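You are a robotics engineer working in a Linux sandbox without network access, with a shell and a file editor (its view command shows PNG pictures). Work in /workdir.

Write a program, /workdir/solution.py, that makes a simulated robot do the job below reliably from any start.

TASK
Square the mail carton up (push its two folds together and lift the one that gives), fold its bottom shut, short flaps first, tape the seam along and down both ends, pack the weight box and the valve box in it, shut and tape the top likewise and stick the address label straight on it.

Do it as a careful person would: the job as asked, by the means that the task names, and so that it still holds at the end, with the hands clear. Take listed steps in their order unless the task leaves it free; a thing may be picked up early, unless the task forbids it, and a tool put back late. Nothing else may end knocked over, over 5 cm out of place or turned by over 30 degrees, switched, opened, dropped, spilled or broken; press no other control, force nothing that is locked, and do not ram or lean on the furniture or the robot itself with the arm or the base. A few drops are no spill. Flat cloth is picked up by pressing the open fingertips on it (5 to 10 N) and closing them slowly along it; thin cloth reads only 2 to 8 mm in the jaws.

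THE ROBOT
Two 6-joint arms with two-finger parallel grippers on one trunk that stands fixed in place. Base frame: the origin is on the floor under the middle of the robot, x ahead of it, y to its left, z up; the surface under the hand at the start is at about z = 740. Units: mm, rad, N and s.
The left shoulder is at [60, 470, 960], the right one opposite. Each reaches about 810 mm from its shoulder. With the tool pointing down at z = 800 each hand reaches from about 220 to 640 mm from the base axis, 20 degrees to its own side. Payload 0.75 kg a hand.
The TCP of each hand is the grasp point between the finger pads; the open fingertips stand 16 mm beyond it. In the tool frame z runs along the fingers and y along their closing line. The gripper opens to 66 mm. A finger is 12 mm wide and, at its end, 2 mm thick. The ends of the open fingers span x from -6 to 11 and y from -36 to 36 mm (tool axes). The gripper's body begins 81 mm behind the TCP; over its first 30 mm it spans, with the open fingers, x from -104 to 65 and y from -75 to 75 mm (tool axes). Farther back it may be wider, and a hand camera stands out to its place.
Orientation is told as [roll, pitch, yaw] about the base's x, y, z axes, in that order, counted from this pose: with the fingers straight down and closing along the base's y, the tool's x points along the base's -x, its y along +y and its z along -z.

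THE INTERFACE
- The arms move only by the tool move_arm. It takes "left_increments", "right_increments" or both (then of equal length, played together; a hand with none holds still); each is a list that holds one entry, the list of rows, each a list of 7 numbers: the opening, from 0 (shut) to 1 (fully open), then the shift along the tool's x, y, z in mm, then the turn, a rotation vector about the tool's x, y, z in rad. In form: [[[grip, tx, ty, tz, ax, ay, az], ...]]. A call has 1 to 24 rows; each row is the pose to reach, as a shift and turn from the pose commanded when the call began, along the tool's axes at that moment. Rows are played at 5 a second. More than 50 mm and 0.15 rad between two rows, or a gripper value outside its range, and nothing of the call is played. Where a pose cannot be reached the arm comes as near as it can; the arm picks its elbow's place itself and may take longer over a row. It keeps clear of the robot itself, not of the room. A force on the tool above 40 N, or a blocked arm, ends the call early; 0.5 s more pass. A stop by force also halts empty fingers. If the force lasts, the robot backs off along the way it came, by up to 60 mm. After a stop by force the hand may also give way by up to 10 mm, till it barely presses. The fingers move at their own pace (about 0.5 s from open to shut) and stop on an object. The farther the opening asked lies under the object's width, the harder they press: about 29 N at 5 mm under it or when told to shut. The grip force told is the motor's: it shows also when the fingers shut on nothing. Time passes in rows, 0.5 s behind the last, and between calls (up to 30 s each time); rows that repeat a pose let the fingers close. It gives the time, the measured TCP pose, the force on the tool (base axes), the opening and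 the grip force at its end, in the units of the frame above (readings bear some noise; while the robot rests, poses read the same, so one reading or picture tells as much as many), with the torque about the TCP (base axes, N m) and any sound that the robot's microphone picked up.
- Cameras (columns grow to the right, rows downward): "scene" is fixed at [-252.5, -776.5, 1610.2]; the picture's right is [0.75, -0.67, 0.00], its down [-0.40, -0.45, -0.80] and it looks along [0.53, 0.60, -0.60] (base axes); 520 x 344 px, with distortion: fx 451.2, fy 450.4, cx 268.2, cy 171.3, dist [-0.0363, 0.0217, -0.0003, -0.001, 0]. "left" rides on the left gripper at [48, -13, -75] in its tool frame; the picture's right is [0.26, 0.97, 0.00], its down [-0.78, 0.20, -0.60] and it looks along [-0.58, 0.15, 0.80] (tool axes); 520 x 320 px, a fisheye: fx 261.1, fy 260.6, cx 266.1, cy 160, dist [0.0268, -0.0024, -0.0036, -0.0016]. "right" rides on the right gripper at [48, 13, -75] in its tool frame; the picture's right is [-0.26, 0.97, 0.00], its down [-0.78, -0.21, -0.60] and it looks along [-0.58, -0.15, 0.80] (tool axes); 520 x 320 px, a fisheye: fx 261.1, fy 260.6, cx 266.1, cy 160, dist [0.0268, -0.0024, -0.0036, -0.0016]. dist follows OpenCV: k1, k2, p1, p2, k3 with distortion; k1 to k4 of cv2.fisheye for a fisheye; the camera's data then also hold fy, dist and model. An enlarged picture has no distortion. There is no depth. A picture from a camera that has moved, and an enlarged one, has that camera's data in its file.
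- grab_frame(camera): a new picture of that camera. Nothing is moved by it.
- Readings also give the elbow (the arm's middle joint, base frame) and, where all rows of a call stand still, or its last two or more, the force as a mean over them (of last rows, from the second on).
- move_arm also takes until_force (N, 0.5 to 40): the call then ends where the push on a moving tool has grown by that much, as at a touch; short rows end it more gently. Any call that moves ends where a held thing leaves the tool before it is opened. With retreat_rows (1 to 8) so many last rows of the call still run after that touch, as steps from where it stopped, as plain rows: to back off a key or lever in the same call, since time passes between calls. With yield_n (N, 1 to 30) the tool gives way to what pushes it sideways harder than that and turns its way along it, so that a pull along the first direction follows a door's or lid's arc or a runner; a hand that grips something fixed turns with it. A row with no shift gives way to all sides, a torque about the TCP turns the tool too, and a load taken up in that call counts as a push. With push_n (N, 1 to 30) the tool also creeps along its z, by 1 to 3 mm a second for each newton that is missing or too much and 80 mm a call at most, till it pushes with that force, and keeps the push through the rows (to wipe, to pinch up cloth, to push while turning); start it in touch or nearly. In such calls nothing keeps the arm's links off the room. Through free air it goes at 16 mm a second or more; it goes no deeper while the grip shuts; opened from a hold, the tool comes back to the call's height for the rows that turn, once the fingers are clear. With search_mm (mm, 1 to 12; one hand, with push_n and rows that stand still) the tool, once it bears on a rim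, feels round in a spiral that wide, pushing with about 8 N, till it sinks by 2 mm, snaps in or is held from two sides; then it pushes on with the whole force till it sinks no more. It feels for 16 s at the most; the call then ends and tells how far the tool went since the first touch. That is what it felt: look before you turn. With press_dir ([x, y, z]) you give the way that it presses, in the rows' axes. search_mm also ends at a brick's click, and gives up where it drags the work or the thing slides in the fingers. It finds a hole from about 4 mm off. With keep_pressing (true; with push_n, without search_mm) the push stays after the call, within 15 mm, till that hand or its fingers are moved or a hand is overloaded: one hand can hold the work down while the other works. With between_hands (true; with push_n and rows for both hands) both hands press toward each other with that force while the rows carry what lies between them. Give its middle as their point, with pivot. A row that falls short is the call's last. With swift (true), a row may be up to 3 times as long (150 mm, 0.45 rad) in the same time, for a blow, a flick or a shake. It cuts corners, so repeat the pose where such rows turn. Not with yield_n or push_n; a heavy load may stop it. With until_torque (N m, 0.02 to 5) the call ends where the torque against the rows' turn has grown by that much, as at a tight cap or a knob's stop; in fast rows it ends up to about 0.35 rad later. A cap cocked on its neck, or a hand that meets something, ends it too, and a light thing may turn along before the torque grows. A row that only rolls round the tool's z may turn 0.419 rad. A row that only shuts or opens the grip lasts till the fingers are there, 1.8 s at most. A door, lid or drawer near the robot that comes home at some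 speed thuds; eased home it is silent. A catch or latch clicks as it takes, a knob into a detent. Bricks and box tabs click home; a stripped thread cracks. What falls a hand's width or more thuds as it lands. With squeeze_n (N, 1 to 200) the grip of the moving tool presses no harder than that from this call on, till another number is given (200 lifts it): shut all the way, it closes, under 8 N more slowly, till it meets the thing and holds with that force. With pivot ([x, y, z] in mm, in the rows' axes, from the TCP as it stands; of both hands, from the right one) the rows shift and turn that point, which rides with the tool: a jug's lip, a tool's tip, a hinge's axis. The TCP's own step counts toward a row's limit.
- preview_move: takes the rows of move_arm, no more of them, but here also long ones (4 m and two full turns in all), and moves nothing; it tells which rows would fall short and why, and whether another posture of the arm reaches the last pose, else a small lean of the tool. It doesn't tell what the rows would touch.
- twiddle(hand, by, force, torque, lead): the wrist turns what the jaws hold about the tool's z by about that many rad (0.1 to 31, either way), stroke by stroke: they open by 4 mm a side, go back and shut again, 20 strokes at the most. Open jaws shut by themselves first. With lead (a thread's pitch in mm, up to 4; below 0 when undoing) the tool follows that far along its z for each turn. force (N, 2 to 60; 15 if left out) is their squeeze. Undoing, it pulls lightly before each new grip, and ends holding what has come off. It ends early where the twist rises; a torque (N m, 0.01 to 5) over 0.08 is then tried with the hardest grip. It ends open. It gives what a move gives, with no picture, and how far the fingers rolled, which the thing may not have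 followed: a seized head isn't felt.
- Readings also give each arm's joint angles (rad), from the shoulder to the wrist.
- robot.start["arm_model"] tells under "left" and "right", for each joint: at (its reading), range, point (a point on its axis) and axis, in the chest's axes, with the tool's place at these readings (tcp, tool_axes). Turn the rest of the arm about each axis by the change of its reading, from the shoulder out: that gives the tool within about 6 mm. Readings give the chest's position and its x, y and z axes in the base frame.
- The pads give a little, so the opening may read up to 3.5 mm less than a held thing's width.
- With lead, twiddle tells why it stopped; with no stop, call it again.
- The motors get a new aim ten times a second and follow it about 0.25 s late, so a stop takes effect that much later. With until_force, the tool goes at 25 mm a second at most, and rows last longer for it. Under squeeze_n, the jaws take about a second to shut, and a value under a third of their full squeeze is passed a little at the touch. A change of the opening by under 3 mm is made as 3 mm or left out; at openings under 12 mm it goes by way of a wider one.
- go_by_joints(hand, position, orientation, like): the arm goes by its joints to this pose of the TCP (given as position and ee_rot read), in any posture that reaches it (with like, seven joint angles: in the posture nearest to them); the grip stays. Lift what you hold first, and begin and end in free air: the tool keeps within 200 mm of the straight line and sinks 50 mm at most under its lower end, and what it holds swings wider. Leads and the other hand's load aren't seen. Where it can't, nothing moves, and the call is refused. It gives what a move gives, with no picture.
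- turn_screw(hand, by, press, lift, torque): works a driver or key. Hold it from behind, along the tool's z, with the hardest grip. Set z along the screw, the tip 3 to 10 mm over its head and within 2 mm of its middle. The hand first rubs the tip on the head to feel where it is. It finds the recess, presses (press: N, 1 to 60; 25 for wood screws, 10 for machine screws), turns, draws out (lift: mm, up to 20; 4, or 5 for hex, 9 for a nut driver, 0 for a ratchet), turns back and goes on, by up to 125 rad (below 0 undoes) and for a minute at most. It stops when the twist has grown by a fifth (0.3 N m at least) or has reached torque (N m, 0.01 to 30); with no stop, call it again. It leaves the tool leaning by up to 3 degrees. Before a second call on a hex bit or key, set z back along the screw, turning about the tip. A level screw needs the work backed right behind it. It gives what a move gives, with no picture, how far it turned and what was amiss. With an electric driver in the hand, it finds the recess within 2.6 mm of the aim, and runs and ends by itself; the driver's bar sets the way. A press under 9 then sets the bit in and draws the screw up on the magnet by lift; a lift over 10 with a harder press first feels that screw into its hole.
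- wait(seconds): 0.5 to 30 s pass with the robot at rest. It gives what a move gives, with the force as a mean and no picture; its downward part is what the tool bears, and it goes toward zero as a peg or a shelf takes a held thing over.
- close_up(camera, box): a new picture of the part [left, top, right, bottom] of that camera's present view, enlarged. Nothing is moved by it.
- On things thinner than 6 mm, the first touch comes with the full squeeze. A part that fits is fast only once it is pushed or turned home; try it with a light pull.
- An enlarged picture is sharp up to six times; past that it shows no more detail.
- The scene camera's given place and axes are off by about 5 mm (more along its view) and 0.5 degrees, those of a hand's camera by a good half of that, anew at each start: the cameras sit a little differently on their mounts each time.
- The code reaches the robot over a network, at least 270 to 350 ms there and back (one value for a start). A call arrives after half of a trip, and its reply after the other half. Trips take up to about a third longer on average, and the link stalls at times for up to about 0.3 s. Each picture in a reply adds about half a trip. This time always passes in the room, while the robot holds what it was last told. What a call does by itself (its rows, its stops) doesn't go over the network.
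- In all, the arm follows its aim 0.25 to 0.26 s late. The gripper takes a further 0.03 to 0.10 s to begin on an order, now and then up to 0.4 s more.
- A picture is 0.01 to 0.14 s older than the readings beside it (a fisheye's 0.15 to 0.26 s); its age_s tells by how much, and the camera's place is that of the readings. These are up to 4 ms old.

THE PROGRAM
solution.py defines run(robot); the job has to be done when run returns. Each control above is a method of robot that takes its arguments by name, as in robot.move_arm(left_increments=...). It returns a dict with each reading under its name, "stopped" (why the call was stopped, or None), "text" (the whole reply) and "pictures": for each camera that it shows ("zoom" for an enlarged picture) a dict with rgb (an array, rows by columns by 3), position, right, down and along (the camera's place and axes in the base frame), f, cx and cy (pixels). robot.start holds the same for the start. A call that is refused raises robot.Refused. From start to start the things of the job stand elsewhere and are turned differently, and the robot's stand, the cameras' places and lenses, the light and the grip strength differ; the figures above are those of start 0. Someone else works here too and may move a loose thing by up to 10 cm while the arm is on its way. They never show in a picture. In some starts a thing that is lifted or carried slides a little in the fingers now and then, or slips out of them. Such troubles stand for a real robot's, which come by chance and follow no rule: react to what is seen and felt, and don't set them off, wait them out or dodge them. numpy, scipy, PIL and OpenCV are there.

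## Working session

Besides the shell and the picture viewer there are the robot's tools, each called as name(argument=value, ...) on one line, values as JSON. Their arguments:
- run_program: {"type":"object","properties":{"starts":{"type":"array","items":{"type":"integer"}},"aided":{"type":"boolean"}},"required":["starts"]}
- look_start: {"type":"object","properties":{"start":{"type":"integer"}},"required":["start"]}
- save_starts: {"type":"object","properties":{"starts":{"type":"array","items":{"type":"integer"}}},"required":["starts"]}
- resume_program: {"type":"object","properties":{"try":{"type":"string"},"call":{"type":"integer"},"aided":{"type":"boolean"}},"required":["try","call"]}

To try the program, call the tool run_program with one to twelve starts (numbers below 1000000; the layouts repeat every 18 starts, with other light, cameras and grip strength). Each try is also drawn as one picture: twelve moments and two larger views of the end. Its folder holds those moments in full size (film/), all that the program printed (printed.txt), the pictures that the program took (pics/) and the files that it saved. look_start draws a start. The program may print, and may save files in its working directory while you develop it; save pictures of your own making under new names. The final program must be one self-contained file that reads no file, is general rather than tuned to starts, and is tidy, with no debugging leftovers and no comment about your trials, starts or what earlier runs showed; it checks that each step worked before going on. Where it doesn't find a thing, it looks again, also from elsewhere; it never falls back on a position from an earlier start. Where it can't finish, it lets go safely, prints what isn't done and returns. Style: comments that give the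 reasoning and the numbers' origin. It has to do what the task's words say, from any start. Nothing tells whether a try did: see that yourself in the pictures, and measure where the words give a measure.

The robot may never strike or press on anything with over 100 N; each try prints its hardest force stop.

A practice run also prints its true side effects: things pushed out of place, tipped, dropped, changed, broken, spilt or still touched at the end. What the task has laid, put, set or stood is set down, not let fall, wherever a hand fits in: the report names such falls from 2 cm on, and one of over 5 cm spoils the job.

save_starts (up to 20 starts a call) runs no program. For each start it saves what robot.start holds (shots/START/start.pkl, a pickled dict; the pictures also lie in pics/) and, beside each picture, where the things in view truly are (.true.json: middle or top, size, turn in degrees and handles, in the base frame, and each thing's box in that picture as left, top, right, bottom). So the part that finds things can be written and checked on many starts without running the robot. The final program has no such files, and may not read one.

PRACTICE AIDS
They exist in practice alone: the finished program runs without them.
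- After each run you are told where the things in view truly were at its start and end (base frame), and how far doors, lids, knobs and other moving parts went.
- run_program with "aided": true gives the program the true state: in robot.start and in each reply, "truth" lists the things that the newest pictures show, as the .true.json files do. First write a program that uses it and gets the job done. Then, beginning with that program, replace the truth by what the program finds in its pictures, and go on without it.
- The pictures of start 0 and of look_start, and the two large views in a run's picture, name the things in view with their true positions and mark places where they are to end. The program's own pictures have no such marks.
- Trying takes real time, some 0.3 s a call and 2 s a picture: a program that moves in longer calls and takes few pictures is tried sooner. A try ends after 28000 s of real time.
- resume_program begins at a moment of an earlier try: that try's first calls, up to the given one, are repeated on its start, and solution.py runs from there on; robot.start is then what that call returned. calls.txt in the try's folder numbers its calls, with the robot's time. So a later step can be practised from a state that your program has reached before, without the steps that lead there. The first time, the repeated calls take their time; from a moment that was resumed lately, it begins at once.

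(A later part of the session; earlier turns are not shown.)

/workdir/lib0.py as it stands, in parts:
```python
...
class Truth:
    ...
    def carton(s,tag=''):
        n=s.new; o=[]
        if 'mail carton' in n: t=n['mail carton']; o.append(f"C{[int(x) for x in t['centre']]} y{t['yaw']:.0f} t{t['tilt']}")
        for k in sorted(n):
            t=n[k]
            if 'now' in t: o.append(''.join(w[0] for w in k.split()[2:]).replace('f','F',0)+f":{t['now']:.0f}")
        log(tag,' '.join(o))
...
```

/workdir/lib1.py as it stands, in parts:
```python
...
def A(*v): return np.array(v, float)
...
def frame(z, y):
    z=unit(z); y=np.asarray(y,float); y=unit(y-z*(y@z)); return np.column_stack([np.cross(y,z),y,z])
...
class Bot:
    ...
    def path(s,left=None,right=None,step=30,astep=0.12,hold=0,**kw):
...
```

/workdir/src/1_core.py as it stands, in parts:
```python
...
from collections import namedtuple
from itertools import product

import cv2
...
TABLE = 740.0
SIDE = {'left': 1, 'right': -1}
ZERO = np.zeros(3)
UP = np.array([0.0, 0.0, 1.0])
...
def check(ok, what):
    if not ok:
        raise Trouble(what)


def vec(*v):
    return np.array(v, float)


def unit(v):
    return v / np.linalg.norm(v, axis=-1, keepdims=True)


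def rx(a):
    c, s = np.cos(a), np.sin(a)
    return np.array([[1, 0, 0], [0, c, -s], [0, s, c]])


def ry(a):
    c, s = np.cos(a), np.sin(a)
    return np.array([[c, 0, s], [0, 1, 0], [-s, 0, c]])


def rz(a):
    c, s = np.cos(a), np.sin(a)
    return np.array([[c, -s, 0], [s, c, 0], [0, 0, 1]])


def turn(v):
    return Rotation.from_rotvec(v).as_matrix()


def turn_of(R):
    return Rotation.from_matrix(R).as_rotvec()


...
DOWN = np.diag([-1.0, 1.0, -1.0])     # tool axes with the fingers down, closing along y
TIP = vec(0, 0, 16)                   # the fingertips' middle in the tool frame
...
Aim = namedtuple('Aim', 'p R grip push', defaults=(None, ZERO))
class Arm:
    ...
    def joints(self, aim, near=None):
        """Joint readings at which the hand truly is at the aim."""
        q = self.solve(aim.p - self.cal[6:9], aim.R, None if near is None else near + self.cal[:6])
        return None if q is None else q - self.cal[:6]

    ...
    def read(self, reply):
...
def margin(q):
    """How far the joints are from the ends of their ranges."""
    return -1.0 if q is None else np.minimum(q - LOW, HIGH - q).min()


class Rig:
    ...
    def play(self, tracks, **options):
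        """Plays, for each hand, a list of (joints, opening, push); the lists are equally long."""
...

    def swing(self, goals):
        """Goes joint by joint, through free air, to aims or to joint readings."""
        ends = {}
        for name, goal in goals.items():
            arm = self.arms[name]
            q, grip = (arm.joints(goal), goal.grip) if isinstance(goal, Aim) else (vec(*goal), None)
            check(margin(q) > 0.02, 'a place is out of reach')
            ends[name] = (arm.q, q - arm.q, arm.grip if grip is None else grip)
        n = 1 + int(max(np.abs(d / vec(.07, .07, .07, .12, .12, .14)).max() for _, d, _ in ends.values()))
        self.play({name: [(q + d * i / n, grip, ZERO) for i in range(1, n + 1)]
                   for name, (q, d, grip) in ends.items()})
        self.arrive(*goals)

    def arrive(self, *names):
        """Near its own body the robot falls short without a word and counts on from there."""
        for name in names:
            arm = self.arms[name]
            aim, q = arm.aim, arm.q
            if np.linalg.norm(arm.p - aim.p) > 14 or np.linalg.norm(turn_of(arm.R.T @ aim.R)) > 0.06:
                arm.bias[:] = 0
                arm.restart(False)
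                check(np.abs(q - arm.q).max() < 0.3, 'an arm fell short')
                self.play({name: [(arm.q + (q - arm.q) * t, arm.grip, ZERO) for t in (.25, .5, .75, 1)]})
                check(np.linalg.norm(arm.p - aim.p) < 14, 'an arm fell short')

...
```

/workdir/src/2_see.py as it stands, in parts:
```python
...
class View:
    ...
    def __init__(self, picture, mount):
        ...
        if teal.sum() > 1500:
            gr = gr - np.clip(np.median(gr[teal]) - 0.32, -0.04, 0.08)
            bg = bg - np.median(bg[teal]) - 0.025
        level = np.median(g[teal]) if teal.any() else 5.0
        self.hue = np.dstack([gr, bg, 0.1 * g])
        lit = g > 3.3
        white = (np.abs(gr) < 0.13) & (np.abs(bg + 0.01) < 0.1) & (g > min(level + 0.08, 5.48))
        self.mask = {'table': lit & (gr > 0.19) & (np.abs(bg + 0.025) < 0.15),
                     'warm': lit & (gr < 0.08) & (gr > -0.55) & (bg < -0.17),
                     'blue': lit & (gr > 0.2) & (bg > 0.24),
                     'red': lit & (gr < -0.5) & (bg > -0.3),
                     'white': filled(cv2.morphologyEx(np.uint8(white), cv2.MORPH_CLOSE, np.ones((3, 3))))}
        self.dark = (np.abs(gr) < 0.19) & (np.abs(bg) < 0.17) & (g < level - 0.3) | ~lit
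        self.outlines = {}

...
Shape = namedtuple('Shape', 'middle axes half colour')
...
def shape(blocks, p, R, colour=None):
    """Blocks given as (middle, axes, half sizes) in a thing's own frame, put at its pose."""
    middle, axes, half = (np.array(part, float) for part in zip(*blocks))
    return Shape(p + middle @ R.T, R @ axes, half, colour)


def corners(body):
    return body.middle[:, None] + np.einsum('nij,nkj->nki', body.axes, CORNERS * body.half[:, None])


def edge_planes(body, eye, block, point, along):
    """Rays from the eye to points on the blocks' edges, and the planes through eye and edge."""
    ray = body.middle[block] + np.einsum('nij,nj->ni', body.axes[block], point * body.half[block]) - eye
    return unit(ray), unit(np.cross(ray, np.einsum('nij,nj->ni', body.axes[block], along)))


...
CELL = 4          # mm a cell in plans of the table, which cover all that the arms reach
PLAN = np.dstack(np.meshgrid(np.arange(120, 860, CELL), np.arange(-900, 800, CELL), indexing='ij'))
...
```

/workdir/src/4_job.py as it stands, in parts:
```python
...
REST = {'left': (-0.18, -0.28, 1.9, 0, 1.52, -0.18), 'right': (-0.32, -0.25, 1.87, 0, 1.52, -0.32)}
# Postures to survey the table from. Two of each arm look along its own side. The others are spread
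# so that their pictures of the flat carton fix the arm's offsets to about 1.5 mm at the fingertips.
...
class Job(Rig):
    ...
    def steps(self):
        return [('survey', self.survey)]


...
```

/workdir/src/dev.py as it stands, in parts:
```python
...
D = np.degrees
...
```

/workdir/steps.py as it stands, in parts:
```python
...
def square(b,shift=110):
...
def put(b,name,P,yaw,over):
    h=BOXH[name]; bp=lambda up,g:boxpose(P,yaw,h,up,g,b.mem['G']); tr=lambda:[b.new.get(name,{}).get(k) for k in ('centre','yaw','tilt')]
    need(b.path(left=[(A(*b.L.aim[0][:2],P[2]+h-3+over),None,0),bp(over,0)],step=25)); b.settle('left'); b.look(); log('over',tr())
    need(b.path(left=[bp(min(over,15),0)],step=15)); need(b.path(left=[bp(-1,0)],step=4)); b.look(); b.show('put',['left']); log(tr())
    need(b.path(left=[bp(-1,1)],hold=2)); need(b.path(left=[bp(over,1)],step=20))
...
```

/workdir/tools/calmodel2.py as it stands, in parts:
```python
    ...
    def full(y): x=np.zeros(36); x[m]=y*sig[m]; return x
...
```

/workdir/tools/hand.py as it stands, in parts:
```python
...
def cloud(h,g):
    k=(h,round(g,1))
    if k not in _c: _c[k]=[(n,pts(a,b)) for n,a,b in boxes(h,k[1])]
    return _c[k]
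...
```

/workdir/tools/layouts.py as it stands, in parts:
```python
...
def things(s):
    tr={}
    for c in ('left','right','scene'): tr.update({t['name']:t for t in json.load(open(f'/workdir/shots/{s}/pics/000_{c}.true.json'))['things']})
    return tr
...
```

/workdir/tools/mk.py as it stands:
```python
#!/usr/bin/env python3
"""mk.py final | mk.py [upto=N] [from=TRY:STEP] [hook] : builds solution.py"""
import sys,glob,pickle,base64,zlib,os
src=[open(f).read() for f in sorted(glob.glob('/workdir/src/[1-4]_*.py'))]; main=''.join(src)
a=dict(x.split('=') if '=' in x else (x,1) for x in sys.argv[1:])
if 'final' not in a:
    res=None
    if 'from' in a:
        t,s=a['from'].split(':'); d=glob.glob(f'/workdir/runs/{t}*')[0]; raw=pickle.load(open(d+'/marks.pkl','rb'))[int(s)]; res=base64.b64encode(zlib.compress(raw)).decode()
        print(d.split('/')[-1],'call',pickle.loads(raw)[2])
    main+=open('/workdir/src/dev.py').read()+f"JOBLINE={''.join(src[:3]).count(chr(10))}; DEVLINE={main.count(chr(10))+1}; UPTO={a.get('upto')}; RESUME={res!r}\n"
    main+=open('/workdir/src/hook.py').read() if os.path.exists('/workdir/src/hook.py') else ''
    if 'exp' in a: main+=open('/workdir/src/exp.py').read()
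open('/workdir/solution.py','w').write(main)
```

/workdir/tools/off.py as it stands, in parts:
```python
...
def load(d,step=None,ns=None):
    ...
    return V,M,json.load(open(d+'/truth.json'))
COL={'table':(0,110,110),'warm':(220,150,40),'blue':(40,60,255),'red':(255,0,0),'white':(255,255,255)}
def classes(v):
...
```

```bash
cd /workdir; git init -q 2>/dev/null; mv src/4_job.py src/5_job.py; sed -i 's/\[1-4\]_/[1-5]_/' tools/mk.py tools/off.py; sed -i "s/src\[:3\]/src[:4]/" tools/mk.py
python3 - <<'E'
s=open('src/2_see.py').read()
s=s.replace("""'warm': lit & (gr < 0.08) & (gr > -0.55) & (bg < -0.17),""","""'card': lit & (gr < 0.08) & (gr > -0.55) & (bg < -0.17) & (bg > -0.5),
                     'yellow': lit & (gr < 0.15) & (gr > -0.35) & (bg <= -0.5),""")
s=s.replace('''def corners(body):''','''def joined(*bodies):
    return Shape(*(np.concatenate([body[k] for body in bodies]) for k in range(3)), bodies[0].colour)


def moved(body, p, R):
    return body._replace(middle=p + body.middle @ R.T, axes=R @ body.axes)


def corners(body):''')
s=s.replace("    return Shape(p + middle @ R.T, R @ axes, half, colour)","    return moved(Shape(middle, axes, half, colour), p, R)")
s=s.replace('''def edge_planes(''','''def cloud(body):
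    """Points on the faces of a shape's blocks, 20 mm apart at most."""
    points = []
    for middle, axes, half in zip(*body[:3]):
        grid = np.stack(np.meshgrid(*[np.linspace(-1, 1, 2 + int(h / 10)) for h in half]), -1).reshape(-1, 3)
        points.append(middle + (grid[np.abs(grid).max(1) == 1] * half) @ axes.T)
    return np.vstack(points)


def distance(points, body):
    """From the nearest of the points to the shape; negative inside it."""
    d = np.abs((points - body.middle[:, None]) @ body.axes) - body.half[:, None]
    return (np.linalg.norm(np.maximum(d, 0), axis=2) + np.minimum(d.max(2), 0)).min()


def edge_planes(''',1)
s+='''def depth(mask):
    """For each cell of the plan, how far inside the mask it lies; negative outside it."""
    inside, outside = (cv2.distanceTransform(np.uint8(m), cv2.DIST_L2, 5) for m in (mask, ~mask))
    return (inside - outside) * CELL


def on_plan(plan, points):
    cells = np.clip((points[:, :2] - PLAN[0, 0]) / CELL + 0.5, 0, vec(*plan.shape) - 1).astype(int)
    return plan[cells[:, 0], cells[:, 1]]


'''
open('src/2_see.py','w').write(s)
s=open('tools/off.py').read().replace("'warm':(220,150,40)","'card':(190,140,80),'yellow':(255,240,0)"); open('tools/off.py','w').write(s)
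s=open('src/1_core.py').read().replace("from itertools import product\n","from functools import lru_cache\nfrom itertools import product\n"); open('src/1_core.py','w').write(s)
E
cat > src/3_things.py <<'E'
# ---------------------------------------------------------------------------- the things
# All sizes are measured on the things. A pose x begins with x, y and yaw on the table.

EYE = np.eye(3)
CARD = 3.5                    # thickness of the card
WIDE, LONG = 85, 120          # half the carton between its creases, across and along the seam
DEEP = {'long': 51, 'short': 47}      # from its middle to the creases of the flaps
FLAP = 86
FACE = DEEP['long'] + CARD / 2        # from its middle to a shut face
END = LONG + CARD                     # ... to the outside of an end wall
RIM = DEEP['long'] + FLAP             # ... and to the edge of an open flap
BOTTOM_UP, UPRIGHT = TABLE + RIM - 1, TABLE + FACE     # heights of its middle


def carton_blocks(shear, upper=(0, 0, 0), lower=(0, 0, 0)):
    """The carton with z along its tube and y along the seam; shear 0 is square, -pi/2 flat.

    upper and lower give how far the short flaps, the long flap at +x and that at -x are folded in.
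    """
    across = vec(np.cos(shear), np.sin(shear), 0)
    blocks = []
    for s in (1, -1):
        walls = (('long', s * WIDE * across, rz((1 - s) * np.pi / 2), LONG - 0.4, 1 + (s < 0)),
                 ('short', vec(0, s * LONG, 0), rz(shear + s * np.pi / 2), WIDE - 2.4, 0))
        for kind, inner, R, half, k in walls:         # R's x is the wall's outward normal
            middle = inner + R[:, 0] * CARD / 2
            blocks.append((middle, R, (CARD / 2, half + 1, DEEP[kind])))
            for end, folds in ((1, upper), (-1, lower)):
                F = R @ ry(-end * folds[k])
                blocks.append((middle + end * (DEEP[kind] * UP + FLAP / 2 * F[:, 2]), F,
                               (CARD / 2, half - 1, FLAP / 2)))
    return blocks


def lying_middle(x):
    """Middle and axes of the carton as it lies on its front wall, bottom towards the robot.

    x holds the pose of the front wall and the angle by which the carton is open.
    """
    R = rz(x[2]) @ ry(-np.pi / 2)
    return vec(x[0], x[1], TABLE) + R @ vec(CARD + WIDE * np.sin(x[3]), -WIDE * np.cos(x[3]), 0), R


def lying(x):
    return shape(carton_blocks(x[3] - np.pi / 2), *lying_middle(x), 'card')


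def flat(x):
    return lying((*x[:3], 0.035))        # the folds keep it 2 degrees open


def standing(x, height):
    """The carton on end; x goes on with its shear and the folds of its upper flaps."""
    lower = (np.pi / 2,) * 3 if height == UPRIGHT else (0, 0, 0)
    return shape(carton_blocks(x[3], x[4:7], lower), vec(x[0], x[1], height), rz(x[2]), 'card')


def solid(body, yaw):
    """One block round the whole shape."""
    points = corners(body).reshape(-1, 3) @ rz(yaw)
    low, high = points.min(0), points.max(0)
    return shape([((low + high) / 2, EYE, (high - low) / 2)], ZERO, rz(yaw))


BOXES = {'weight box': ('blue', vec(120, 55, 36)), 'valve box': ('yellow', vec(110, 52, 40))}


def box(name, x, base=TABLE, less=0):
    colour, size = BOXES[name]
    return shape([((size - less)[2] / 2 * UP, EYE, (size - less) / 2)], vec(x[0], x[1], base), rz(x[2]), colour)


def box_seen(name, x, base=TABLE):
    return box(name, x, base, vec(0.7, 0.7, 3.3))      # its colour ends short of its edges


LABEL_Z = TABLE + 75          # height of the label on its feeder
LABEL_HALF = vec(57, 38, 0.3)


def label(x, z=LABEL_Z):
    """The label, whose white blooms by 1 mm; its x points from the free end into the feeder."""
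    return shape([(ZERO, EYE, LABEL_HALF + (1, 1, 0))], vec(x[0], x[1], z - 1), rz(x[2]), 'white')


def feeder(x):
    """The feeder and the label's free end, which is rigid and must not be pressed on."""
    return shape([((26, 0, -37.5), EYE, (59, 60, 37.5)), (ZERO, EYE, LABEL_HALF + 4 * UP)],
                 vec(x[0], x[1], LABEL_Z), rz(x[2]))


# The tape gun's frame: x towards its nose, z along the roller's axis, up as it lies.
GUN_Z = TABLE + 29
ROLLER = vec(141, -50.5, 0)           # the roller's middle
ROLLER_R = 12
HANDLE = ((-88, -17, 0), EYE, (62.5, 10, 13.5))
HUB = [((36, 10.5, 25), rz(a), (36, 7.2, 0.5)) for a in np.arange(8) * np.pi / 8]      # a disc
GUN_RED = shape([HANDLE] + HUB, ZERO, EYE, 'red')
GUN_BULK = shape([HANDLE, ((120, -38, 0), EYE, (33, 25, 29))]
                 + [((37, 10, 0), rz(a), (53, 22, 29)) for a in np.arange(4) * np.pi / 4], ZERO, EYE)


def gun(x, part=GUN_RED):
    return moved(part, vec(x[0], x[1], GUN_Z), rz(x[2]))


PLATFORM = shape([((0, 0, 785), EYE, (188, 700, 45))], ZERO, EYE)      # the robot's own


@lru_cache(None)
def hand(name, grip):
    """A gripper in its tool frame: rail, housing, camera, wrist and the tapering fingers."""
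    jaw, lens = 33 * grip, -13 * SIDE[name]
    spans = [((-25, -75, -111), (25, 75, -81)), ((-104, -22, -135), (-25, 22, -85)),
             ((25, lens - 9, -100), (62, lens + 9, -66)), ((-32, -32, -230), (32, 32, -111))]
    for tip, root, half, thick in ((16, 0, 7, 5), (0, -15, 9, 10), (-15, -32, 12, 17), (-32, -50, 15, 24),
                                   (-50, -81, 20, 38)):
        spans += [((-half, jaw, root), (half, jaw + thick, tip)), ((-half, -jaw - thick, root), (half, -jaw, tip))]
    body = shape([(np.add(a, b) / 2, EYE, np.subtract(b, a) / 2) for a, b in spans], ZERO, EYE)
    return body, cloud(body)


E
cat > src/4_paths.py <<'E'
# ---------------------------------------------------------------------------- the paths
# A path is a dict of legs, in order; a leg gives each hand that takes part a list of aims.
# Angles of the carton and its flaps are in degrees.

class Place:
    """An upright frame at a pose x on the table and at a height."""

    def __init__(self, x, z):
        self.p, self.R, self.yaw = vec(x[0], x[1], z), rz(x[2]), x[2]

    def at(self, *point):
        return self.p + self.R @ point

    def local(self, p):
        return self.R.T @ (p - self.p)

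    def aim(self, point, R, grip, push=ZERO, tip=TIP):
        """The aim that brings `tip`, a point of the hand, to a point; all given in this frame."""
        return Aim(self.at(*(point - R @ tip)), self.R @ R, grip, self.R @ push)


def side_on(side, lean):
    """Fingers down and closing along x, the hand leaning out along y, its housing turned in."""
    return rx(-side * lean) @ rz(-side * np.pi / 2) @ DOWN


def both(aim, *rows, **options):
    """A leg in which each hand does the same on its own side."""
    return {name: [aim(side, *row, **options) for row in rows] for name, side in SIDE.items()}


FOLD_TIPS = {'left': vec(-6, 0, 16), 'right': vec(2, -33, 16)}     # fingertip edges in the folds


def squaring(x, shift, lean, height=13):
    """Opens the flat carton and overbends it, so that it springs back to square.

    The card's hinges lie at its inner faces, so each fold ends in a notch. A fingertip sits in
    each, the right one `height` over the table, and they press with about 20 N by an overlap
    of 14 mm each. The right fold is the one that gives: it is lifted along its arc round the
    front wall, which the left hand lets slide to the right by `shift`, away from the feeder.
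    """
    c = Place(x, TABLE)
    fold = 116 - shift

    def left(y, z, lean=lean):
        return c.aim(vec(0, y, z), side_on(1, lean), 0.6, tip=FOLD_TIPS['left'])

    def right(y, z):
        return c.aim(vec(0, y, z), rx(0.3) @ DOWN, 1, tip=FOLD_TIPS['right'])

    def notch(angle, press, fold=fold):
        a, radius = np.radians(angle), 168 - press
        return right(fold - 237.5 - radius * np.cos(a), max(height, 6 + radius * np.sin(a)))

    def opening(*angles):
        leg = {'left': [], 'right': []}
        for angle in angles:
            part = np.clip((angle - 20) / 70, 0, 1)
            overlap = np.interp(angle, (8, 30, 60, 90), (14, 10, 5, 2))
            slant = lean + (0.85 - lean) * part           # keeps the housing off the rising wall
            y = 116 - shift * part
            leg['left'].append(left(y - overlap, max(2, 12 * np.sin(slant) - 0.5), slant))
            leg['right'].append(notch(angle, np.interp(angle, (20, 40, 90), (0, 6, 10)), y + overlap))
        return leg

    return {'above': {'left': [left(132, 130)], 'right': [right(-302, 130)]},
            'near': {'left': [left(132, 18)], 'right': [right(-302, 18)]},
            'low': {'left': [left(128, 2)], 'right': [right(-297, height)]},
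            'press': opening(0),
            'lift': opening(8, 16, 23),
            'open': opening(30, 40, 50, 60, 70, 80, 90),
            'pin': {'right': [notch(95, 14, fold + 2)]},
            'leave': {'left': [left(fold + 40, 14, 0.85), left(fold + 50, 100, 0.7), left(fold + 230, 230, 0.5)]},
            'over': {'right': [notch(a, np.interp(a, (105, 134), (12, 4))) for a in (100, 106, 113, 120, 127, 134)]},
            'back': {'right': [notch(a, 3) for a in (130, 120, 110, 100, 90)]},
            'off': {'right': [notch(90, -12, fold - 8), notch(90, -70, fold - 50)]}}


def clamp(p, R, gap, rolls, force=0, tilt=0):
    """Both hands' fingertips flat on the end walls of a carton with axes R, in line with p.

    Fingertips slip on card unless they lie flat, or tilt by 0.3 at most towards their camera.
    """
    leg = {}
    for (name, side), roll in zip(SIDE.items(), rolls):
        hand_axes = R @ ry(roll - np.pi / 2) @ rx(side * np.pi / 2) @ rz(np.pi) @ rz(np.pi) @ ry(-tilt)
        tip = TIP + (6 * min(1, 8 * tilt), 0, 0)
        leg[name] = [Aim(p + R[:, 1] * side * (END + gap) - hand_axes @ tip, hand_axes, 0.9, -side * force * R[:, 1])]
    return leg


def chained(*legs):
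    return {name: [aim for leg in legs for aim in leg[name]] for name in legs[0]}


CLAMP = 8         # N; 7 N on flat fingertips lift the empty carton


def standing_up(x, goal):
    """Takes the lying carton between the hands and stands it, bottom up, at the goal."""
    start, end = lying_middle(x)[0], vec(goal[0], goal[1], BOTTOM_UP)

    def at(t, up=0, gap=0, force=CLAMP):
        R = rz(x[2] + (goal[2] - x[2]) * t) @ ry((t - 1) * np.pi / 2)
        return clamp(start + (end - start) * t + up * UP + R @ (24, 0, 8), R, gap, (-np.pi / 2,) * 2, force)

    return {'above': at(0, 110, 24, 0),
            'near': at(0, 0, 14, 0),
            'press': chained(at(0, force=0), at(0)),
            'lift': at(0, 30),
            'turn': chained(*[at(t, 30 + 25 * np.sin(np.pi * t)) for t in np.arange(1, 13) / 12]),
            'down': at(1),
            'off': chained(at(1, force=0), at(1, 0, 25, 0), at(1, 60, 60, 0))}


def turning_over(x, goal):
    """Turns the carton onto its taped bottom, its open flaps swinging past the robot.

    The wrists roll from housing up to housing down. They hold 30 mm from the middle and tilt up at
    the end, which keeps the housings off the table.
    """
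    hold = 30

    def at(t, up=0, gap=0, force=CLAMP):
        a = np.pi * t
        pose = x[:3] + (goal[:3] - x[:3]) * t
        z = max((RIM - 1 - hold) * np.cos(a), -(FACE + hold) * np.cos(a)) + (WIDE + CARD) * np.sin(a)
        return clamp(vec(pose[0] + 35 * np.sin(a), pose[1], TABLE + z + up), rz(pose[2]) @ ry(a), gap,
                     (np.pi - 0.5, np.pi), force, np.interp(t, (0.5, 1), (0, 0.27)))

    return {'above': at(0, 90, 35, 0),
            'near': at(0, 0, 14, 0),
            'press': chained(at(0, force=0), at(0)),
            'lift': at(0, 25),
            'turn': chained(*[at(t, 25 + 30 * np.sin(np.pi * t) ** 2) for t in np.arange(1, 21) / 20]),
            'down': at(1),
            'off': chained(at(1, force=0), at(1, 0, 20, 0), at(1, 80, 40, 0))}


def on_flap(kind, angle, radius, off, force):
    """Outward distance and height of a point on a flap's outer face, and of a push on it."""
    a, out = np.radians(angle), CARD + off
    crease = WIDE if kind == 'long' else LONG
    return (crease - radius * np.sin(a) + out * np.cos(a), DEEP[kind] + radius * np.cos(a) + out * np.sin(a),
            -force * np.cos(a), -force * np.sin(a))


def folding_short(carton):
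    """Folds both short flaps at once, so that the pushes cancel and the light carton stays put.

    A flap comes to rest at 0.6 of the angle it was held at, and the long flaps jam on a short
    one that stands under 84 degrees. So they are bent in to 150.
    """
    def aim(side, angle, radius, lean, force=0, off=0, up=0):
        y, z, push_y, push_z = on_flap('short', angle, radius, off, force)
        return carton.aim(vec(0, side * y, z + up), side_on(side, lean), 0.6, vec(0, side * push_y, push_z))

    arc = [(20, 55, 0.8), (45, 55, 0.72), (70, 55, 0.62), (90, 52, 0.52), (110, 50, 0.45), (130, 52, 0.33)]
    return {'above': both(aim, (0, 55, 0.8), off=70, up=30),
            'near': both(aim, (0, 55, 0.8), off=24),
            'fold': both(aim, (0, 55, 0.8, 2), *[(*row, 4) for row in arc], (147, 55, 0.25, 4)),
            'back': both(aim, *arc[:2:-1], (80, 52, 0.55)),
            'off': both(aim, (80, 52, 0.6), up=120)}


def folding_long(carton, start):
    """Folds both long flaps at once from the angle `start`, each with the inner finger of a hand.

    Then the left hand slides over the seam and holds both. It rocks on the way, so that the outer
    finger passes over the wall's edge and the inner one over the seam.
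    """
    def aim(side, angle, radius, y, force=0, off=0, up=0, slide=0, rock=0):
        x, z, push_x, push_z = on_flap('long', angle, radius, off, force)
        z += 4 * np.sin(np.radians(angle)) + 35 * abs(rock)       # the leaning tip's low corner
        return carton.aim(vec(side * (x + 35 - slide), y, z + up), ry(rock) @ side_on(side, 0.8), 1,
                          vec(side * push_x, 0, push_z))

    angles = np.linspace(start, 90, 9)
    return {'above': both(aim, (start, 72, 20), off=22, up=70),
            'near': both(aim, (start, 72, 20), off=22),
            'fold': both(aim, *[(a, np.interp(a, (20, 60), (72, 62)), 20, 5) for a in angles]),
            'apart': {'left': [aim(1, 90, 62, 40, 5)], 'right': [aim(-1, 90, 62, -35, 6)]},
            'span': {'left': [aim(1, 90, 62, 40, force, slide=slide, rock=rock) for slide, rock, force in (
                (0, -0.08, 5), (15, -0.08, 5), (15, 0.08, 6), (50, 0.08, 6), (58, 0, 8), (58, 0, 15))]},
            'off': {'right': [aim(-1, 90, 62, -45, up=15), aim(-1, 90, 62, -110, up=90)]}}


def spreading(carton):
    """Bends the long top flaps outwards: a hand with a box needs 3 mm more than lies between them."""
    def aim(side, angle, force=0, off=0, up=0):
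        x, z, push_x, push_z = on_flap('long', -angle, 68, -CARD - 3 - off, -force)
        return carton.aim(vec(side * x, 20, z + up), side_on(side, 0.6), 0, vec(side * push_x, 0, push_z))

    return {'above': both(aim, (0,), off=14, up=70),
            'near': both(aim, (0,), off=14),
            'fold': both(aim, *[(a, 3) for a in range(0, 67, 11)]),
            'off': chained(both(aim, (30,), off=10), both(aim, (30,), off=10, up=100))}


def box_aim(name, x, grasp, base, grip):
    """A hand on a box whose bottom is at `base`; grasp is the shift along it and the hand's pitch."""
    return Place(x, base).aim(vec(grasp[0], 0, BOXES[name][1][2] - 3), ry(-grasp[1]) @ DOWN, grip, tip=ZERO)


PACK_GRASP = (0, 0.15)        # pitched, so that the housing clears the spread flap
OVER_FLAPS = UPRIGHT + RIM + 10


def packing(name, x, carton, base):
    """Takes a box from x and sets it down across the carton's middle.

    The boxes are stacked there because the short flaps' edges swing to 34 mm from the middle.
    """
    inside = (*carton.at(-4, 0, 0)[:2], carton.yaw)
    beside = (*(0.25 * x[:2] + 0.75 * carton.at(0, END + 75, 0)[:2]), carton.yaw)

    def at(x, base, grip=0):
        return box_aim(name, x, PACK_GRASP, base, grip)

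    return {'above': {'right': [at(x, TABLE + 60, 1)]},
            'grip': {'right': [at(x, TABLE, 1)]},
            'lift': {'right': [at(x, TABLE + 20)]},
            'carry': {'right': [at(x, TABLE + 60), at(beside, OVER_FLAPS), at(inside, OVER_FLAPS)]},
            'lower': {'right': [at(inside, base + 18)]},
            'down': {'right': [at(inside, base - 1)]},
            'off': {'right': [at(inside, OVER_FLAPS, 1)]}}


# The gun is too heavy to hold level by friction. It is picked with the hand upright and then let
# pivot in the jaws until its handle rests against the housing; GUN_HELD is how it then sits:
# the tilt between hand and gun, and the TCP's x, y and z in the gun's frame.
GUN_PICK = vec(0, -42, -17.6, 2)
GUN_HELD = vec(0.87, -52.8, -17.9, -9.8)


def gun_in_hand(held):
    """The gun's origin and axes in the tool frame."""
    R = (ry(-held[0]) @ rx(np.pi)).T
    return -R @ held[1:4], R


def gun_lifting(x):
    def at(up, grip, tilt=0):
        return {'right': [Place(x, GUN_Z + up).aim(GUN_PICK[1:], ry(-tilt) @ rx(np.pi), grip, tip=ZERO)]}

    return {'above': at(110, 0.9), 'near': at(35, 0.9), 'grip': at(0, 0.9),
            'lift': chained(at(25, 0), at(60, 0, 0.25), at(100, 0, 0.5), at(150, 0, 0.75))}


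def taping(carton, held, first):
    """Rolls tape up the near end wall from height `first`, along the seam and down the far one.

    Tape is laid only while the roller presses with over 5 N and the gun leans with the face it is
    on; the jaws give about 4 mm under that push. The left hand makes way and pins the carton.
    """
    origin, axes = gun_in_hand(held)
    wall, top = END + ROLLER_R - 4, FACE + ROLLER_R

    def roller(y, z, lean, push_y=0, push_z=0):
        R = rx(-lean) @ np.array([[0, 0, -1], [0, -1, 0], [-1, 0, 0]]) @ axes.T
        return carton.aim(vec(0, y, z), R, 0, vec(0, push_y, push_z + 3), origin + axes @ ROLLER)

    def pin(up, force=0):
        return carton.aim(vec(66, 60, FACE + 2 + up), ry(0.55) @ side_on(1, 0.5), 0, -force * UP)

    return {'show': {'right': [roller(-240, 15, 0)]},
            'near': {'right': [roller(-160, first, -0.6)]},
            'touch': {'right': [roller(-wall, first, -0.6), roller(-wall, first, -0.6, 10)]},
            'up': {'right': [roller(-wall, 52, -0.6, 10)]},
            'corner': {'right': [roller(-wall - 4, 63, -0.6, 6), roller(-133, 74, -0.6, 2), roller(-118, 72, -0.6),
                                 roller(-116, top, -0.5, 0, -9)]},
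            'start': {'right': [roller(-40, top, 0, 0, -9)]},
            'pin': {'left': [carton.aim(vec(0, 40, FACE + 30), side_on(1, 0.8), 1), pin(25), pin(0), pin(0, 14)]},
            'along': {'right': [roller(112, top, 0.75, 0, -9)]},
            'over': {'right': [roller(123, top, 0.85, 0, -6), roller(134, 61, 0.92, 0, -2), roller(138, 48, 0.95)]},
            'press': {'right': [roller(wall, 48, 0.95, -10)]},
            'down': {'right': [roller(wall, -5, 0.95, -10)]},
            'cut': {'right': [roller(wall + 4, -5, 0.75, -7), roller(138.5, -5, 0.62, -7), roller(155, 0, 0.6),
                              roller(155, 40, 0.4), roller(150, 110, 0.2)]},
            'off': {'left': [pin(0), pin(60)], 'right': [roller(100, 130, 0), roller(-150, 130, 0)]}}


PINCH = 19        # mm of the label's free end that the jaws take


def label_aim(edge, point, pitch, skew, grip):
    """The left hand with its fingertips at a point in the frame of the label's free edge."""
    return edge.aim(vec(*point), ry(pitch) @ rz(skew) @ rx(-np.pi / 2) @ ry(np.pi / 2), grip)


def peeling(x, skew):
    """Pinches the label's free end, the hand turned by `skew`, and draws it off back and up."""
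    edge = Place((*Place(x, 0).at(-LABEL_HALF[0], 0, 0)[:2], x[2]), LABEL_Z)

    def at(grip, *points):
        return {'left': [label_aim(edge, (a, a * np.tan(skew) * (a < -30), z), 0.3, skew, grip) for a, z in points]}

    return {'above': at(0.4, (-40, 60)), 'near': at(0.4, (-20, 2)), 'grip': at(0.4, (PINCH, -3)),
            'peel': at(0, (16, 5), (10, 15), (0, 30), (-20, 60), (-25, 130))}


def labelling(carton, across, skew):
    """Lays the label lengthwise on the flap at `across`, its drooping far end first.

    The right hand presses that end on, the left one lets go and the right one wipes the rest down.
    """
    far = -57
    edge = Place((*carton.at(across, far, 0)[:2], carton.yaw - np.pi / 2), carton.p[2] + FACE + 7)

    def left(grip, *points):
        return [label_aim(edge, (-y, 0, z), 0.45, skew, grip) for y, z in points]

    def right(y, up, force=0):
        return carton.aim(vec(across, far + y, FACE + up), side_on(-1, 0.5), 0.5, -force * UP)

    return {'above': {'left': left(0, (70, 110))},
            'lay': {'left': left(0, (70, 62), (78, 50), (88, 30), (93, 12))},
            'come': {'right': [right(19, 80)]},
            'press': {'right': [right(19, 15), right(19, 0), right(19, 0, 8)]},
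            'half': {'left': left(0, (93, 3)), 'right': [right(57, 0, 8)]},
            'open': {'left': left(0.2, (93, 8))},
            'out': {'left': left(0.2, (130, 22), (200, 90))},
            'wipe': {'right': [right(104, 0, 8)]},
            'off': {'right': [right(104, 0), right(104, 60), right(-60, 120)]}}


E
cat > /tmp/chk.py <<'E'
import sys; sys.path.insert(0,'/workdir/tools')
from off import *
O={}; exec(open('/workdir/lib1.py').read()+'\n'+open('/workdir/steps.py').read(),O); A=vec
def cmp(t,a,o): print(t,a.p-o[0],'dR %.3f'%np.linalg.norm(turn_of(a.R.T@o[1])),a.push-(o[3] if len(o)>3 else 0))
x=vec(382,-173,.6); K=Place(x,876); S=K.R
for h in SIDE:
    cmp('hands',standing_up(vec(*x,np.pi/2),x)['press'][h][1],O['hands'](vec(382,-173,828.5),S,0,F=8)[h][0])
    cmp('turn0',turning_over(x,x)['press'][h][1],O['clamp'](K.p,S@ry(np.pi/2),0,0,(np.pi-.5,np.pi),A(30,0,0),F=8)[h][0])
    cmp('turn1',turning_over(x,x)['down'][h][0],O['clamp'](vec(382,-173,UPRIGHT),S@ry(1.5*np.pi),0,-.27,(np.pi-.5,np.pi),A(30,0,0),F=8)[h][0])
    cmp('short',folding_short(K)['fold'][h][-1],O['short'](None,K.p,S,SIDE[h],147,55,.25,F=4))
cmp('long',folding_long(K,0)['apart']['left'][0],O['long'](None,K.p,S,1,90,62,40,F=5))
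T=taping(K,GUN_HELD,5); cmp('gun',T['along']['right'][0],O['gun'](K.p,S,112,65,.75,(0,-9))); cmp('pin',T['pin']['left'][-1],O['side'](K.p,S,0,14))
cmp('pick',gun_lifting(x)['lift']['right'][2],(vec(382,-173,769)+S@(O['GP0']+100*UP),S@O['grip'](.5)))
R=S@O['frame'](A(np.cos(.3),0,-np.sin(.3)),A(0,0,-1)); cmp('peel',peeling(x,0)['grip']['left'][0],(vec(382,-173,815)+S@A(-38,0,-3)-R@TIP,R))
R=S@O['frame'](A(0,-np.cos(.45),-np.sin(.45)),A(0,0,-1)); cmp('lab',labelling(K,42,0)['lay']['left'][-1],(K.p+S@A(42,-57+93,72)-R@TIP,R))
E
python3 /tmp/chk.py
```

```text
hands [-6.6 -4.5  4. ] dR 0.000 [ 0.  0. -0.]
turn0 [0. 0. 0.] dR 0.000 [ 0.  0. -0.]
turn1 [0. 0. 0.] dR 0.000 [ 0.  0. -0.]
short [-0.  0.  0.] dR 0.000 [0. 0. 0.]
hands [-6.6 -4.5  4. ] dR 0.000 [0. 0. 0.]
turn0 [0. 0. 0.] dR 0.000 [0. 0. 0.]
turn1 [0. 0. 0.] dR 0.000 [0. 0. 0.]
short [0. 0. 0.] dR 0.000 [0. 0. 0.]
long [0. 0. 0.] dR 0.000 [0. 0. 0.]
gun [ 0.  -0.  -0.2] dR 0.000 [0. 0. 0.]
pin [ 0.  -0.  -0.2] dR 0.000 [0. 0. 0.]
pick [0. 0. 0.] dR 0.000 [0. 0. 0.]
peel [0. 0. 0.] dR 0.000 [0. 0. 0.]
lab [ 0.   0.  -0.2] dR 0.000 [0. 0. 0.]
```

```bash
cd /workdir; sed -i 's/ @ rz(np.pi) @ rz(np.pi) @ ry(-tilt)/ @ ry(-tilt)/' src/4_paths.py
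cat > /tmp/plan.py <<'E'
# ---------------------------------------------------------------------------- the planning

REST = {'left': vec(-0.18, -0.28, 1.9, 0, 1.52, -0.18), 'right': vec(-0.32, -0.25, 1.87, 0, 1.52, -0.32)}
AMPLE = 20        # mm of room beyond which one plan is as good as another


def slack(q):
    """Room left in the joints, 100 mm to the rad: to their ends, a straight elbow and a straight wrist."""
    return -99 if q is None else 100 * min(margin(q), q[2] - 0.33, abs(q[4]) - 0.08)


def sampled(aims):
    yield aims[0]
    for a, b in zip(aims, aims[1:]):
        w = turn_of(a.R.T @ b.R)
        n = 1 + int(max(np.linalg.norm(b.p - a.p) / 40, np.linalg.norm(w) / 0.25))
        for t in np.arange(1, n + 1) / n:
            yield Aim(a.p + (b.p - a.p) * t, a.R @ turn(w * t), b.grip)


def aims_of(path, name):
    return [aim for leg in path.values() for aim in leg.get(name, [])]


def best(options, score):
    """The option that scores highest; score(option, floor) may give up below the floor."""
    top, choice = -np.inf, None
    for option in options:
        value = score(option, top)
        if value > top:
            top, choice = value, option
    return choice, top


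class Planner(Rig):
    """Knows what stands on the table and keeps the hands clear of it."""

    def __init__(self, robot):
        super().__init__(robot)
        self.things = {}                                   # name: shape
        self.loads = {}                                    # hand: points of what it holds, tool frame
        self.table = np.zeros(PLAN.shape[:2])              # how far inside the table's edge a cell is
        self.tall = np.full(PLAN.shape[:2], 999.0)         # how far from the leaflet's easel

    def obstacles(self, *but):
        return joined(PLATFORM, *[body for name, body in self.things.items() if name not in but])

    def clearance(self, points, obstacles):
        easel = np.maximum(on_plan(self.tall, points), points[:, 2] - 1005).min()
        return min(easel, distance(points, obstacles))

    def rehearse(self, name, aims, obstacles=None, load=None, floor=-np.inf):
        """The least room that a hand has along its aims, and the joints it should begin with."""
        arm, poses = self.arms[name], list(sampled(aims))

        def reach(q, floor):
            room = slack(q)
            for pose in poses[1:]:
                if room <= max(floor, -99):
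                    break
                before, q = q, arm.joints(pose, q)
                room = min(room, slack(q) if q is not None and np.abs(q - before).max() < 1.5 else -99)
            return min(room, AMPLE)

        first = arm.joints(poses[0])
        if first is None:
            return -99, None
        flipped = arm.joints(poses[0], first * (1, 1, 1, 1, -1, 1) - np.pi * np.sign(first) * (0, 0, 0, 1, 0, 1))
        first, room = best((first, flipped), lambda q, top: reach(q, max(top, floor)))
        for pose in poses if obstacles else ():
            if room <= floor:
                break
            points = hand(name, round(pose.grip, 1))[1]
            if load is not None and pose.grip == 0:
                points = np.vstack([points, load])
            room = min(room, self.clearance(pose.p + points @ pose.R.T, obstacles))
        return room, first

    def judge(self, paths, obstacles, floor=-np.inf, load=None):
        """The least room on any of the paths; it looks at reach first, which is quicker."""
        room = AMPLE
        for against, path, name in product((None, obstacles), paths, SIDE):
            aims = aims_of(path, name)
            if aims and room > floor:
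                room = min(room, self.rehearse(name, aims, against, load, floor)[0])
        return room

    def travel(self, name, goal, grip=None):
        """Swings a hand to an aim or to joint readings by the shortest way that is clear."""
        arm = self.arms[name]
        other = self.right if arm is self.left else self.left
        if isinstance(goal, Aim):
            goal, grip = arm.joints(goal), goal.grip
        check(margin(goal) > 0.02, 'a place is out of reach')
        grip = arm.grip if grip is None else grip
        obstacles = joined(self.obstacles(), moved(hand(other.name, round(other.grip, 1))[0], other.p, other.R))
        points = hand(name, round(max(grip, arm.grip), 1))[1]
        if name in self.loads:
            points = np.vstack([points, self.loads[name]])

        def room(q):
            p, R = arm.pose(q)
            placed = p + points @ R.T
            return min(self.clearance(placed, obstacles), placed[:, 2].min() - TABLE, 2 * AMPLE)

        def raised(q):
            p, R = arm.pose(q)
            home = unit((arm.shoulder - p) * (1, 1, 0))
            ups = [arm.joints(Aim(p + up * UP + back * home, R), q) for up, back in ((70, 0), (60, 70), (170, 70))]
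            return [[]] + [[up] for up in ups if margin(up) > 0.1 and np.abs(up - q).max() < 1.2]

        ends = room(arm.q), room(goal)

        def score(way, floor):
            length = np.abs(np.diff([arm.q, *way], axis=0)).max(1).sum()
            value = -length
            for a, b in zip([arm.q, *way], way):
                n = 2 + int(np.abs((b - a) * (3, 3, 3, 1, 1, 1)).max() / 0.2)
                for q in np.linspace(a, b, n)[1:]:
                    # The room asked for grows with the distance from either end, which may be tight.
                    wanted = min(2 * AMPLE, *[e + 40 * np.abs(q - end).max() for e, end in zip(ends, (arm.q, goal))])
                    value = min(value, room(q) - wanted - length)
                    if value <= floor:
                        return value
            return value

        ways = [a + via + b + [goal] for via in ([], [REST[name]]) for a in raised(arm.q) for b in raised(goal)]
        self.swing(name, best(ways, score)[0], grip)

    def approach(self, path, *names):
        """Brings the hands to their first aims of a path, in wrist postures that last through it."""
        for name in names or SIDE:
            aims = aims_of(path, name)
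            if aims:
                room, q = self.rehearse(name, aims)
                check(room > -6, 'a place is out of reach')
                self.travel(name, q, aims[0].grip)


E
python3 - <<'E'
s=open('/workdir/src/4_paths.py').read(); open('/workdir/src/4_paths.py','w').write(s+open('/tmp/plan.py').read())
s=open('/workdir/src/1_core.py').read()
a=s.index("    def swing("); b=s.index("    def arrive(")
s=s[:a]+'''    def swing(self, name, way, grip):
        """Goes joint by joint, through free air, along a list of joint readings."""
        track = [self.arms[name].q]
        for q in way:
            n = 1 + int(np.abs((q - track[-1]) / (0.07, 0.07, 0.07, 0.12, 0.12, 0.14)).max())
            track += list(np.linspace(track[-1], q, n + 1)[1:])
        self.play({name: [(q, grip, ZERO) for q in track[1:]]})
        self.arrive(name)

'''+s[b:]
open('/workdir/src/1_core.py','w').write(s)
s=open('/workdir/src/5_job.py').read()
a=s.index("REST = "); b=s.index("# Postures to survey")
open('/workdir/src/5_job.py','w').write(s[:a]+s[b:])
E
cat > tools/fake.py <<'E'
from off import *
class Rob0:
    def __init__(s): s.start=pickle.load(open('/workdir/shots/3/start.pkl','rb'))
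E
cat > tools/t7.py <<'E'
from fake import *
P=Planner(Rob0()); t0=time.time()
def parts(x):
    B,U=Place(x,BOTTOM_UP),Place(x,UPRIGHT)
    return {'T':[taping(B,GUN_HELD,5),taping(U,GUN_HELD,15)],'O':[turning_over(x,x)],'L':[folding_long(B,0),folding_long(U,-30)],'S':[folding_short(B),folding_short(U)],'P':[spreading(U)],'A':[labelling(U,42,0)]}
for yaw in (10,20,30,40,50,60):
    print('yaw',yaw,'  y=',*['%5d'%y for y in range(-60,-301,-30)])
    for X in range(480,299,-30):
        o=[]
        for y in range(-60,-301,-30):
            r=min((P.judge(p,PLATFORM,-10),k) for k,p in parts(vec(X,y,np.radians(yaw))).items()); o.append('%4d%s'%r if r[0]>-10 else '    '+r[1].lower())
        print('     x=%d '%X,*o)
print(time.time()-t0)
E
cd tools; python3 t7.py
```

```text
yaw 10   y=   -60   -90  -120  -150  -180  -210  -240  -270  -300
     x=480      a     l     l     l     a     a     a     a     a
     x=450      l     l     l     l     l     a     a     a     a
     x=420      l     l     l     l     l     l     a     a     a
     x=390      l     l     l     l     l     l     a     a     a
     x=360      t     l     l     l     l     l     l     a     a
     x=330      t     t     l     l     l     l     l     l     a
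     x=300      t     t     t     l     l     l     l     l     a
yaw 20   y=   -60   -90  -120  -150  -180  -210  -240  -270  -300
     x=480      a     l     l     l     l     a     a     a     a
     x=450      l     l     l     l     l     l     a     a     a
     x=420      t     l     l     l     l     l     a     a     a
     x=390      t     t     l     l     l     l     l     a     a
     x=360      t     t     t     l     l     l     l     l     a
     x=330      t     t     t     t     l     l     l     l     a
     x=300      t     t     t     t     p     l     l     l     l
yaw 30   y=   -60   -90  -120  -150  -180  -210  -240  -270  -300
     x=480      a     a     a     a     a     a     a     a     a
     x=450      a     a     l     l     l     l     a     a     a
     x=420      t     t     p     l     l     l     l     a     a
     x=390      t     t     t     p     l     l     l     a     a
     x=360      t     t     t     t     p     l     l     l     a
     x=330      t     l     t     t     t     l     l     l     a
     x=300      t     t     t     t     t     p     l     l     l
yaw 40   y=   -60   -90  -120  -150  -180  -210  -240  -270  -300
     x=480      a     a     a     a     a     a     a     a     a
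     x=450      a     a     a     a     a     a     a     a     a
     x=420      a     a     s     p     l     l     l     a     a
     x=390      t     t     t     o     p     l     l     a     a
     x=360      t     t     t     o     o     p     l     l     a
     x=330      t     t     t     o     o     p     l     l     a
     x=300      t     t     t     o     o     s     p     l     a
yaw 50   y=   -60   -90  -120  -150  -180  -210  -240  -270  -300
     x=480      a     a     a     a     a     a     a     a     a
     x=450      a     a     a     a     l     a     a     a     a
     x=420      a     a     a     a     a     a     l     a     a
     x=390      a     a     a     o     o     o     l     a     a
     x=360      a     s     s     s     s     p     l     a     a
     x=330      t     o     o     o     s     p     l     l     a
     x=300      t     o     o     o     o     s     p     l     a
yaw 60   y=   -60   -90  -120  -150  -180  -210  -240  -270  -300
     x=480      a     a     a     a     a     a     a     a     a
     x=450      a     a     a     a     a     l     a     a     a
     x=420      a     a     a     a     o     a     a     a     a
     x=390      a     a     a     o     o     l     l     a     a
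     x=360      a     a     a     o     o     l     l     a     a
     x=330      o     o     o     o     s     p     l     a     a
     x=300      o     s     o     o     s     s     l     a     a
25.81867504119873
```

```bash
cd /workdir; cat > tools/t8.py <<'E'
from fake import *
P=Planner(Rob0())
def detail(path,name):
    arm=P.arms[name]; o=[]; q=None; allq=[]
    q=P.rehearse(name,aims_of(path,name))[1]; last=None
    for k,leg in path.items():
        if name not in leg: continue
        Q=[]; W=[]
        for a in list(sampled(([last] if last else [])+leg[name])):
            W.append(np.linalg.norm(a.p-200*a.R[:,2]-arm.shoulder)); q2=arm.joints(a,q)
            if q2 is not None: q=q2; Q.append(q)
        last=leg[name][-1]; Q=np.array(Q or [np.full(6,np.nan)]); o.append(f"{k}:{max(W):.0f}/{D(np.abs(Q[:,4]).min()):.0f}/{D(min(margin(q) for q in Q)):.0f}")
    return ' '.join(o)
def parts(x):
    B,U=Place(x,BOTTOM_UP),Place(x,UPRIGHT)
    return {'tapeB':taping(B,GUN_HELD,5),'tapeU':taping(U,GUN_HELD,15),'over':turning_over(x,x),'longB':folding_long(B,0),'longU':folding_long(U,-30),'shortB':folding_short(B),'shortU':folding_short(U),'spread':spreading(U),'label':labelling(U,-42,0)}
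if __name__=='__main__':
  x=vec(*map(float,sys.argv[1:4]))*(1,1,np.pi/180); print('wrist distance (max 606) / |q5| / margin')
  for k,p in parts(x).items():
    for h in SIDE: print(k,h[0],detail(p,h))
E
cd tools; python3 t8.py 382 -173 34
```

```text
wrist distance (max 606) / |q5| / margin
tapeB l pin:576/35/24 off:587/60/24
tapeB r show:467/54/67 near:484/54/51 touch:484/69/51 up:487/69/52 corner:499/71/49 start:481/54/55 along:563/54/33 over:595/93/21 press:595/101/21 down:590/97/24 cut:575/80/24 off:549/67/45
tapeU l pin:559/24/19 off:565/51/19
tapeU r show:423/41/64 near:460/41/46 touch:460/62/46 up:452/62/49 corner:461/61/52 start:439/38/59 along:530/38/39 over:573/84/21 press:573/94/21 down:568/91/19 cut:560/66/19 off:496/51/60
over l above:352/60/41 near:388/60/24 press:401/66/23 lift:401/64/23 turn:406/49/27 down:408/49/25 off:408/47/25
over r above:532/120/6 near:532/115/6 press:532/113/7 lift:525/113/8 turn:552/103/7 down:516/102/13 off:531/102/11
longB l above:600/62/25 near:600/45/25 fold:573/33/28 apart:554/29/28 span:541/29/31
longB r above:393/93/33 near:393/83/33 fold:404/76/43 apart:414/76/45 off:476/81/25
longU l above:566/39/28 near:566/29/24 fold:551/22/22 apart:541/18/22 span:528/18/25
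longU r above:305/79/47 near:305/68/41 fold:384/66/41 apart:397/66/41 off:444/71/36
shortB l above:425/29/64 near:453/26/54 fold:594/26/15 back:594/53/15 off:596/53/29
shortB r above:554/111/15 near:554/101/15 fold:521/68/25 back:476/68/45 off:527/81/26
shortU l above:394/16/57 near:430/14/47 fold:582/14/12 back:582/41/12 off:563/41/25
shortU r above:530/100/26 near:530/91/26 fold:501/56/35 back:455/56/40 off:489/70/38
spread l above:606/73/12 near:606/54/12 fold:586/48/17 off:615/48/15
spread r above:418/78/48 near:418/68/48 fold:389/59/47 off:399/59/45
label l above:532/16/30 lay:532/13/25 half:501/16/24 open:501/16/24 out:501/16/25
label r come:427/74/52 press:427/62/49 half:405/59/49 wipe:400/56/50 off:463/56/40
```

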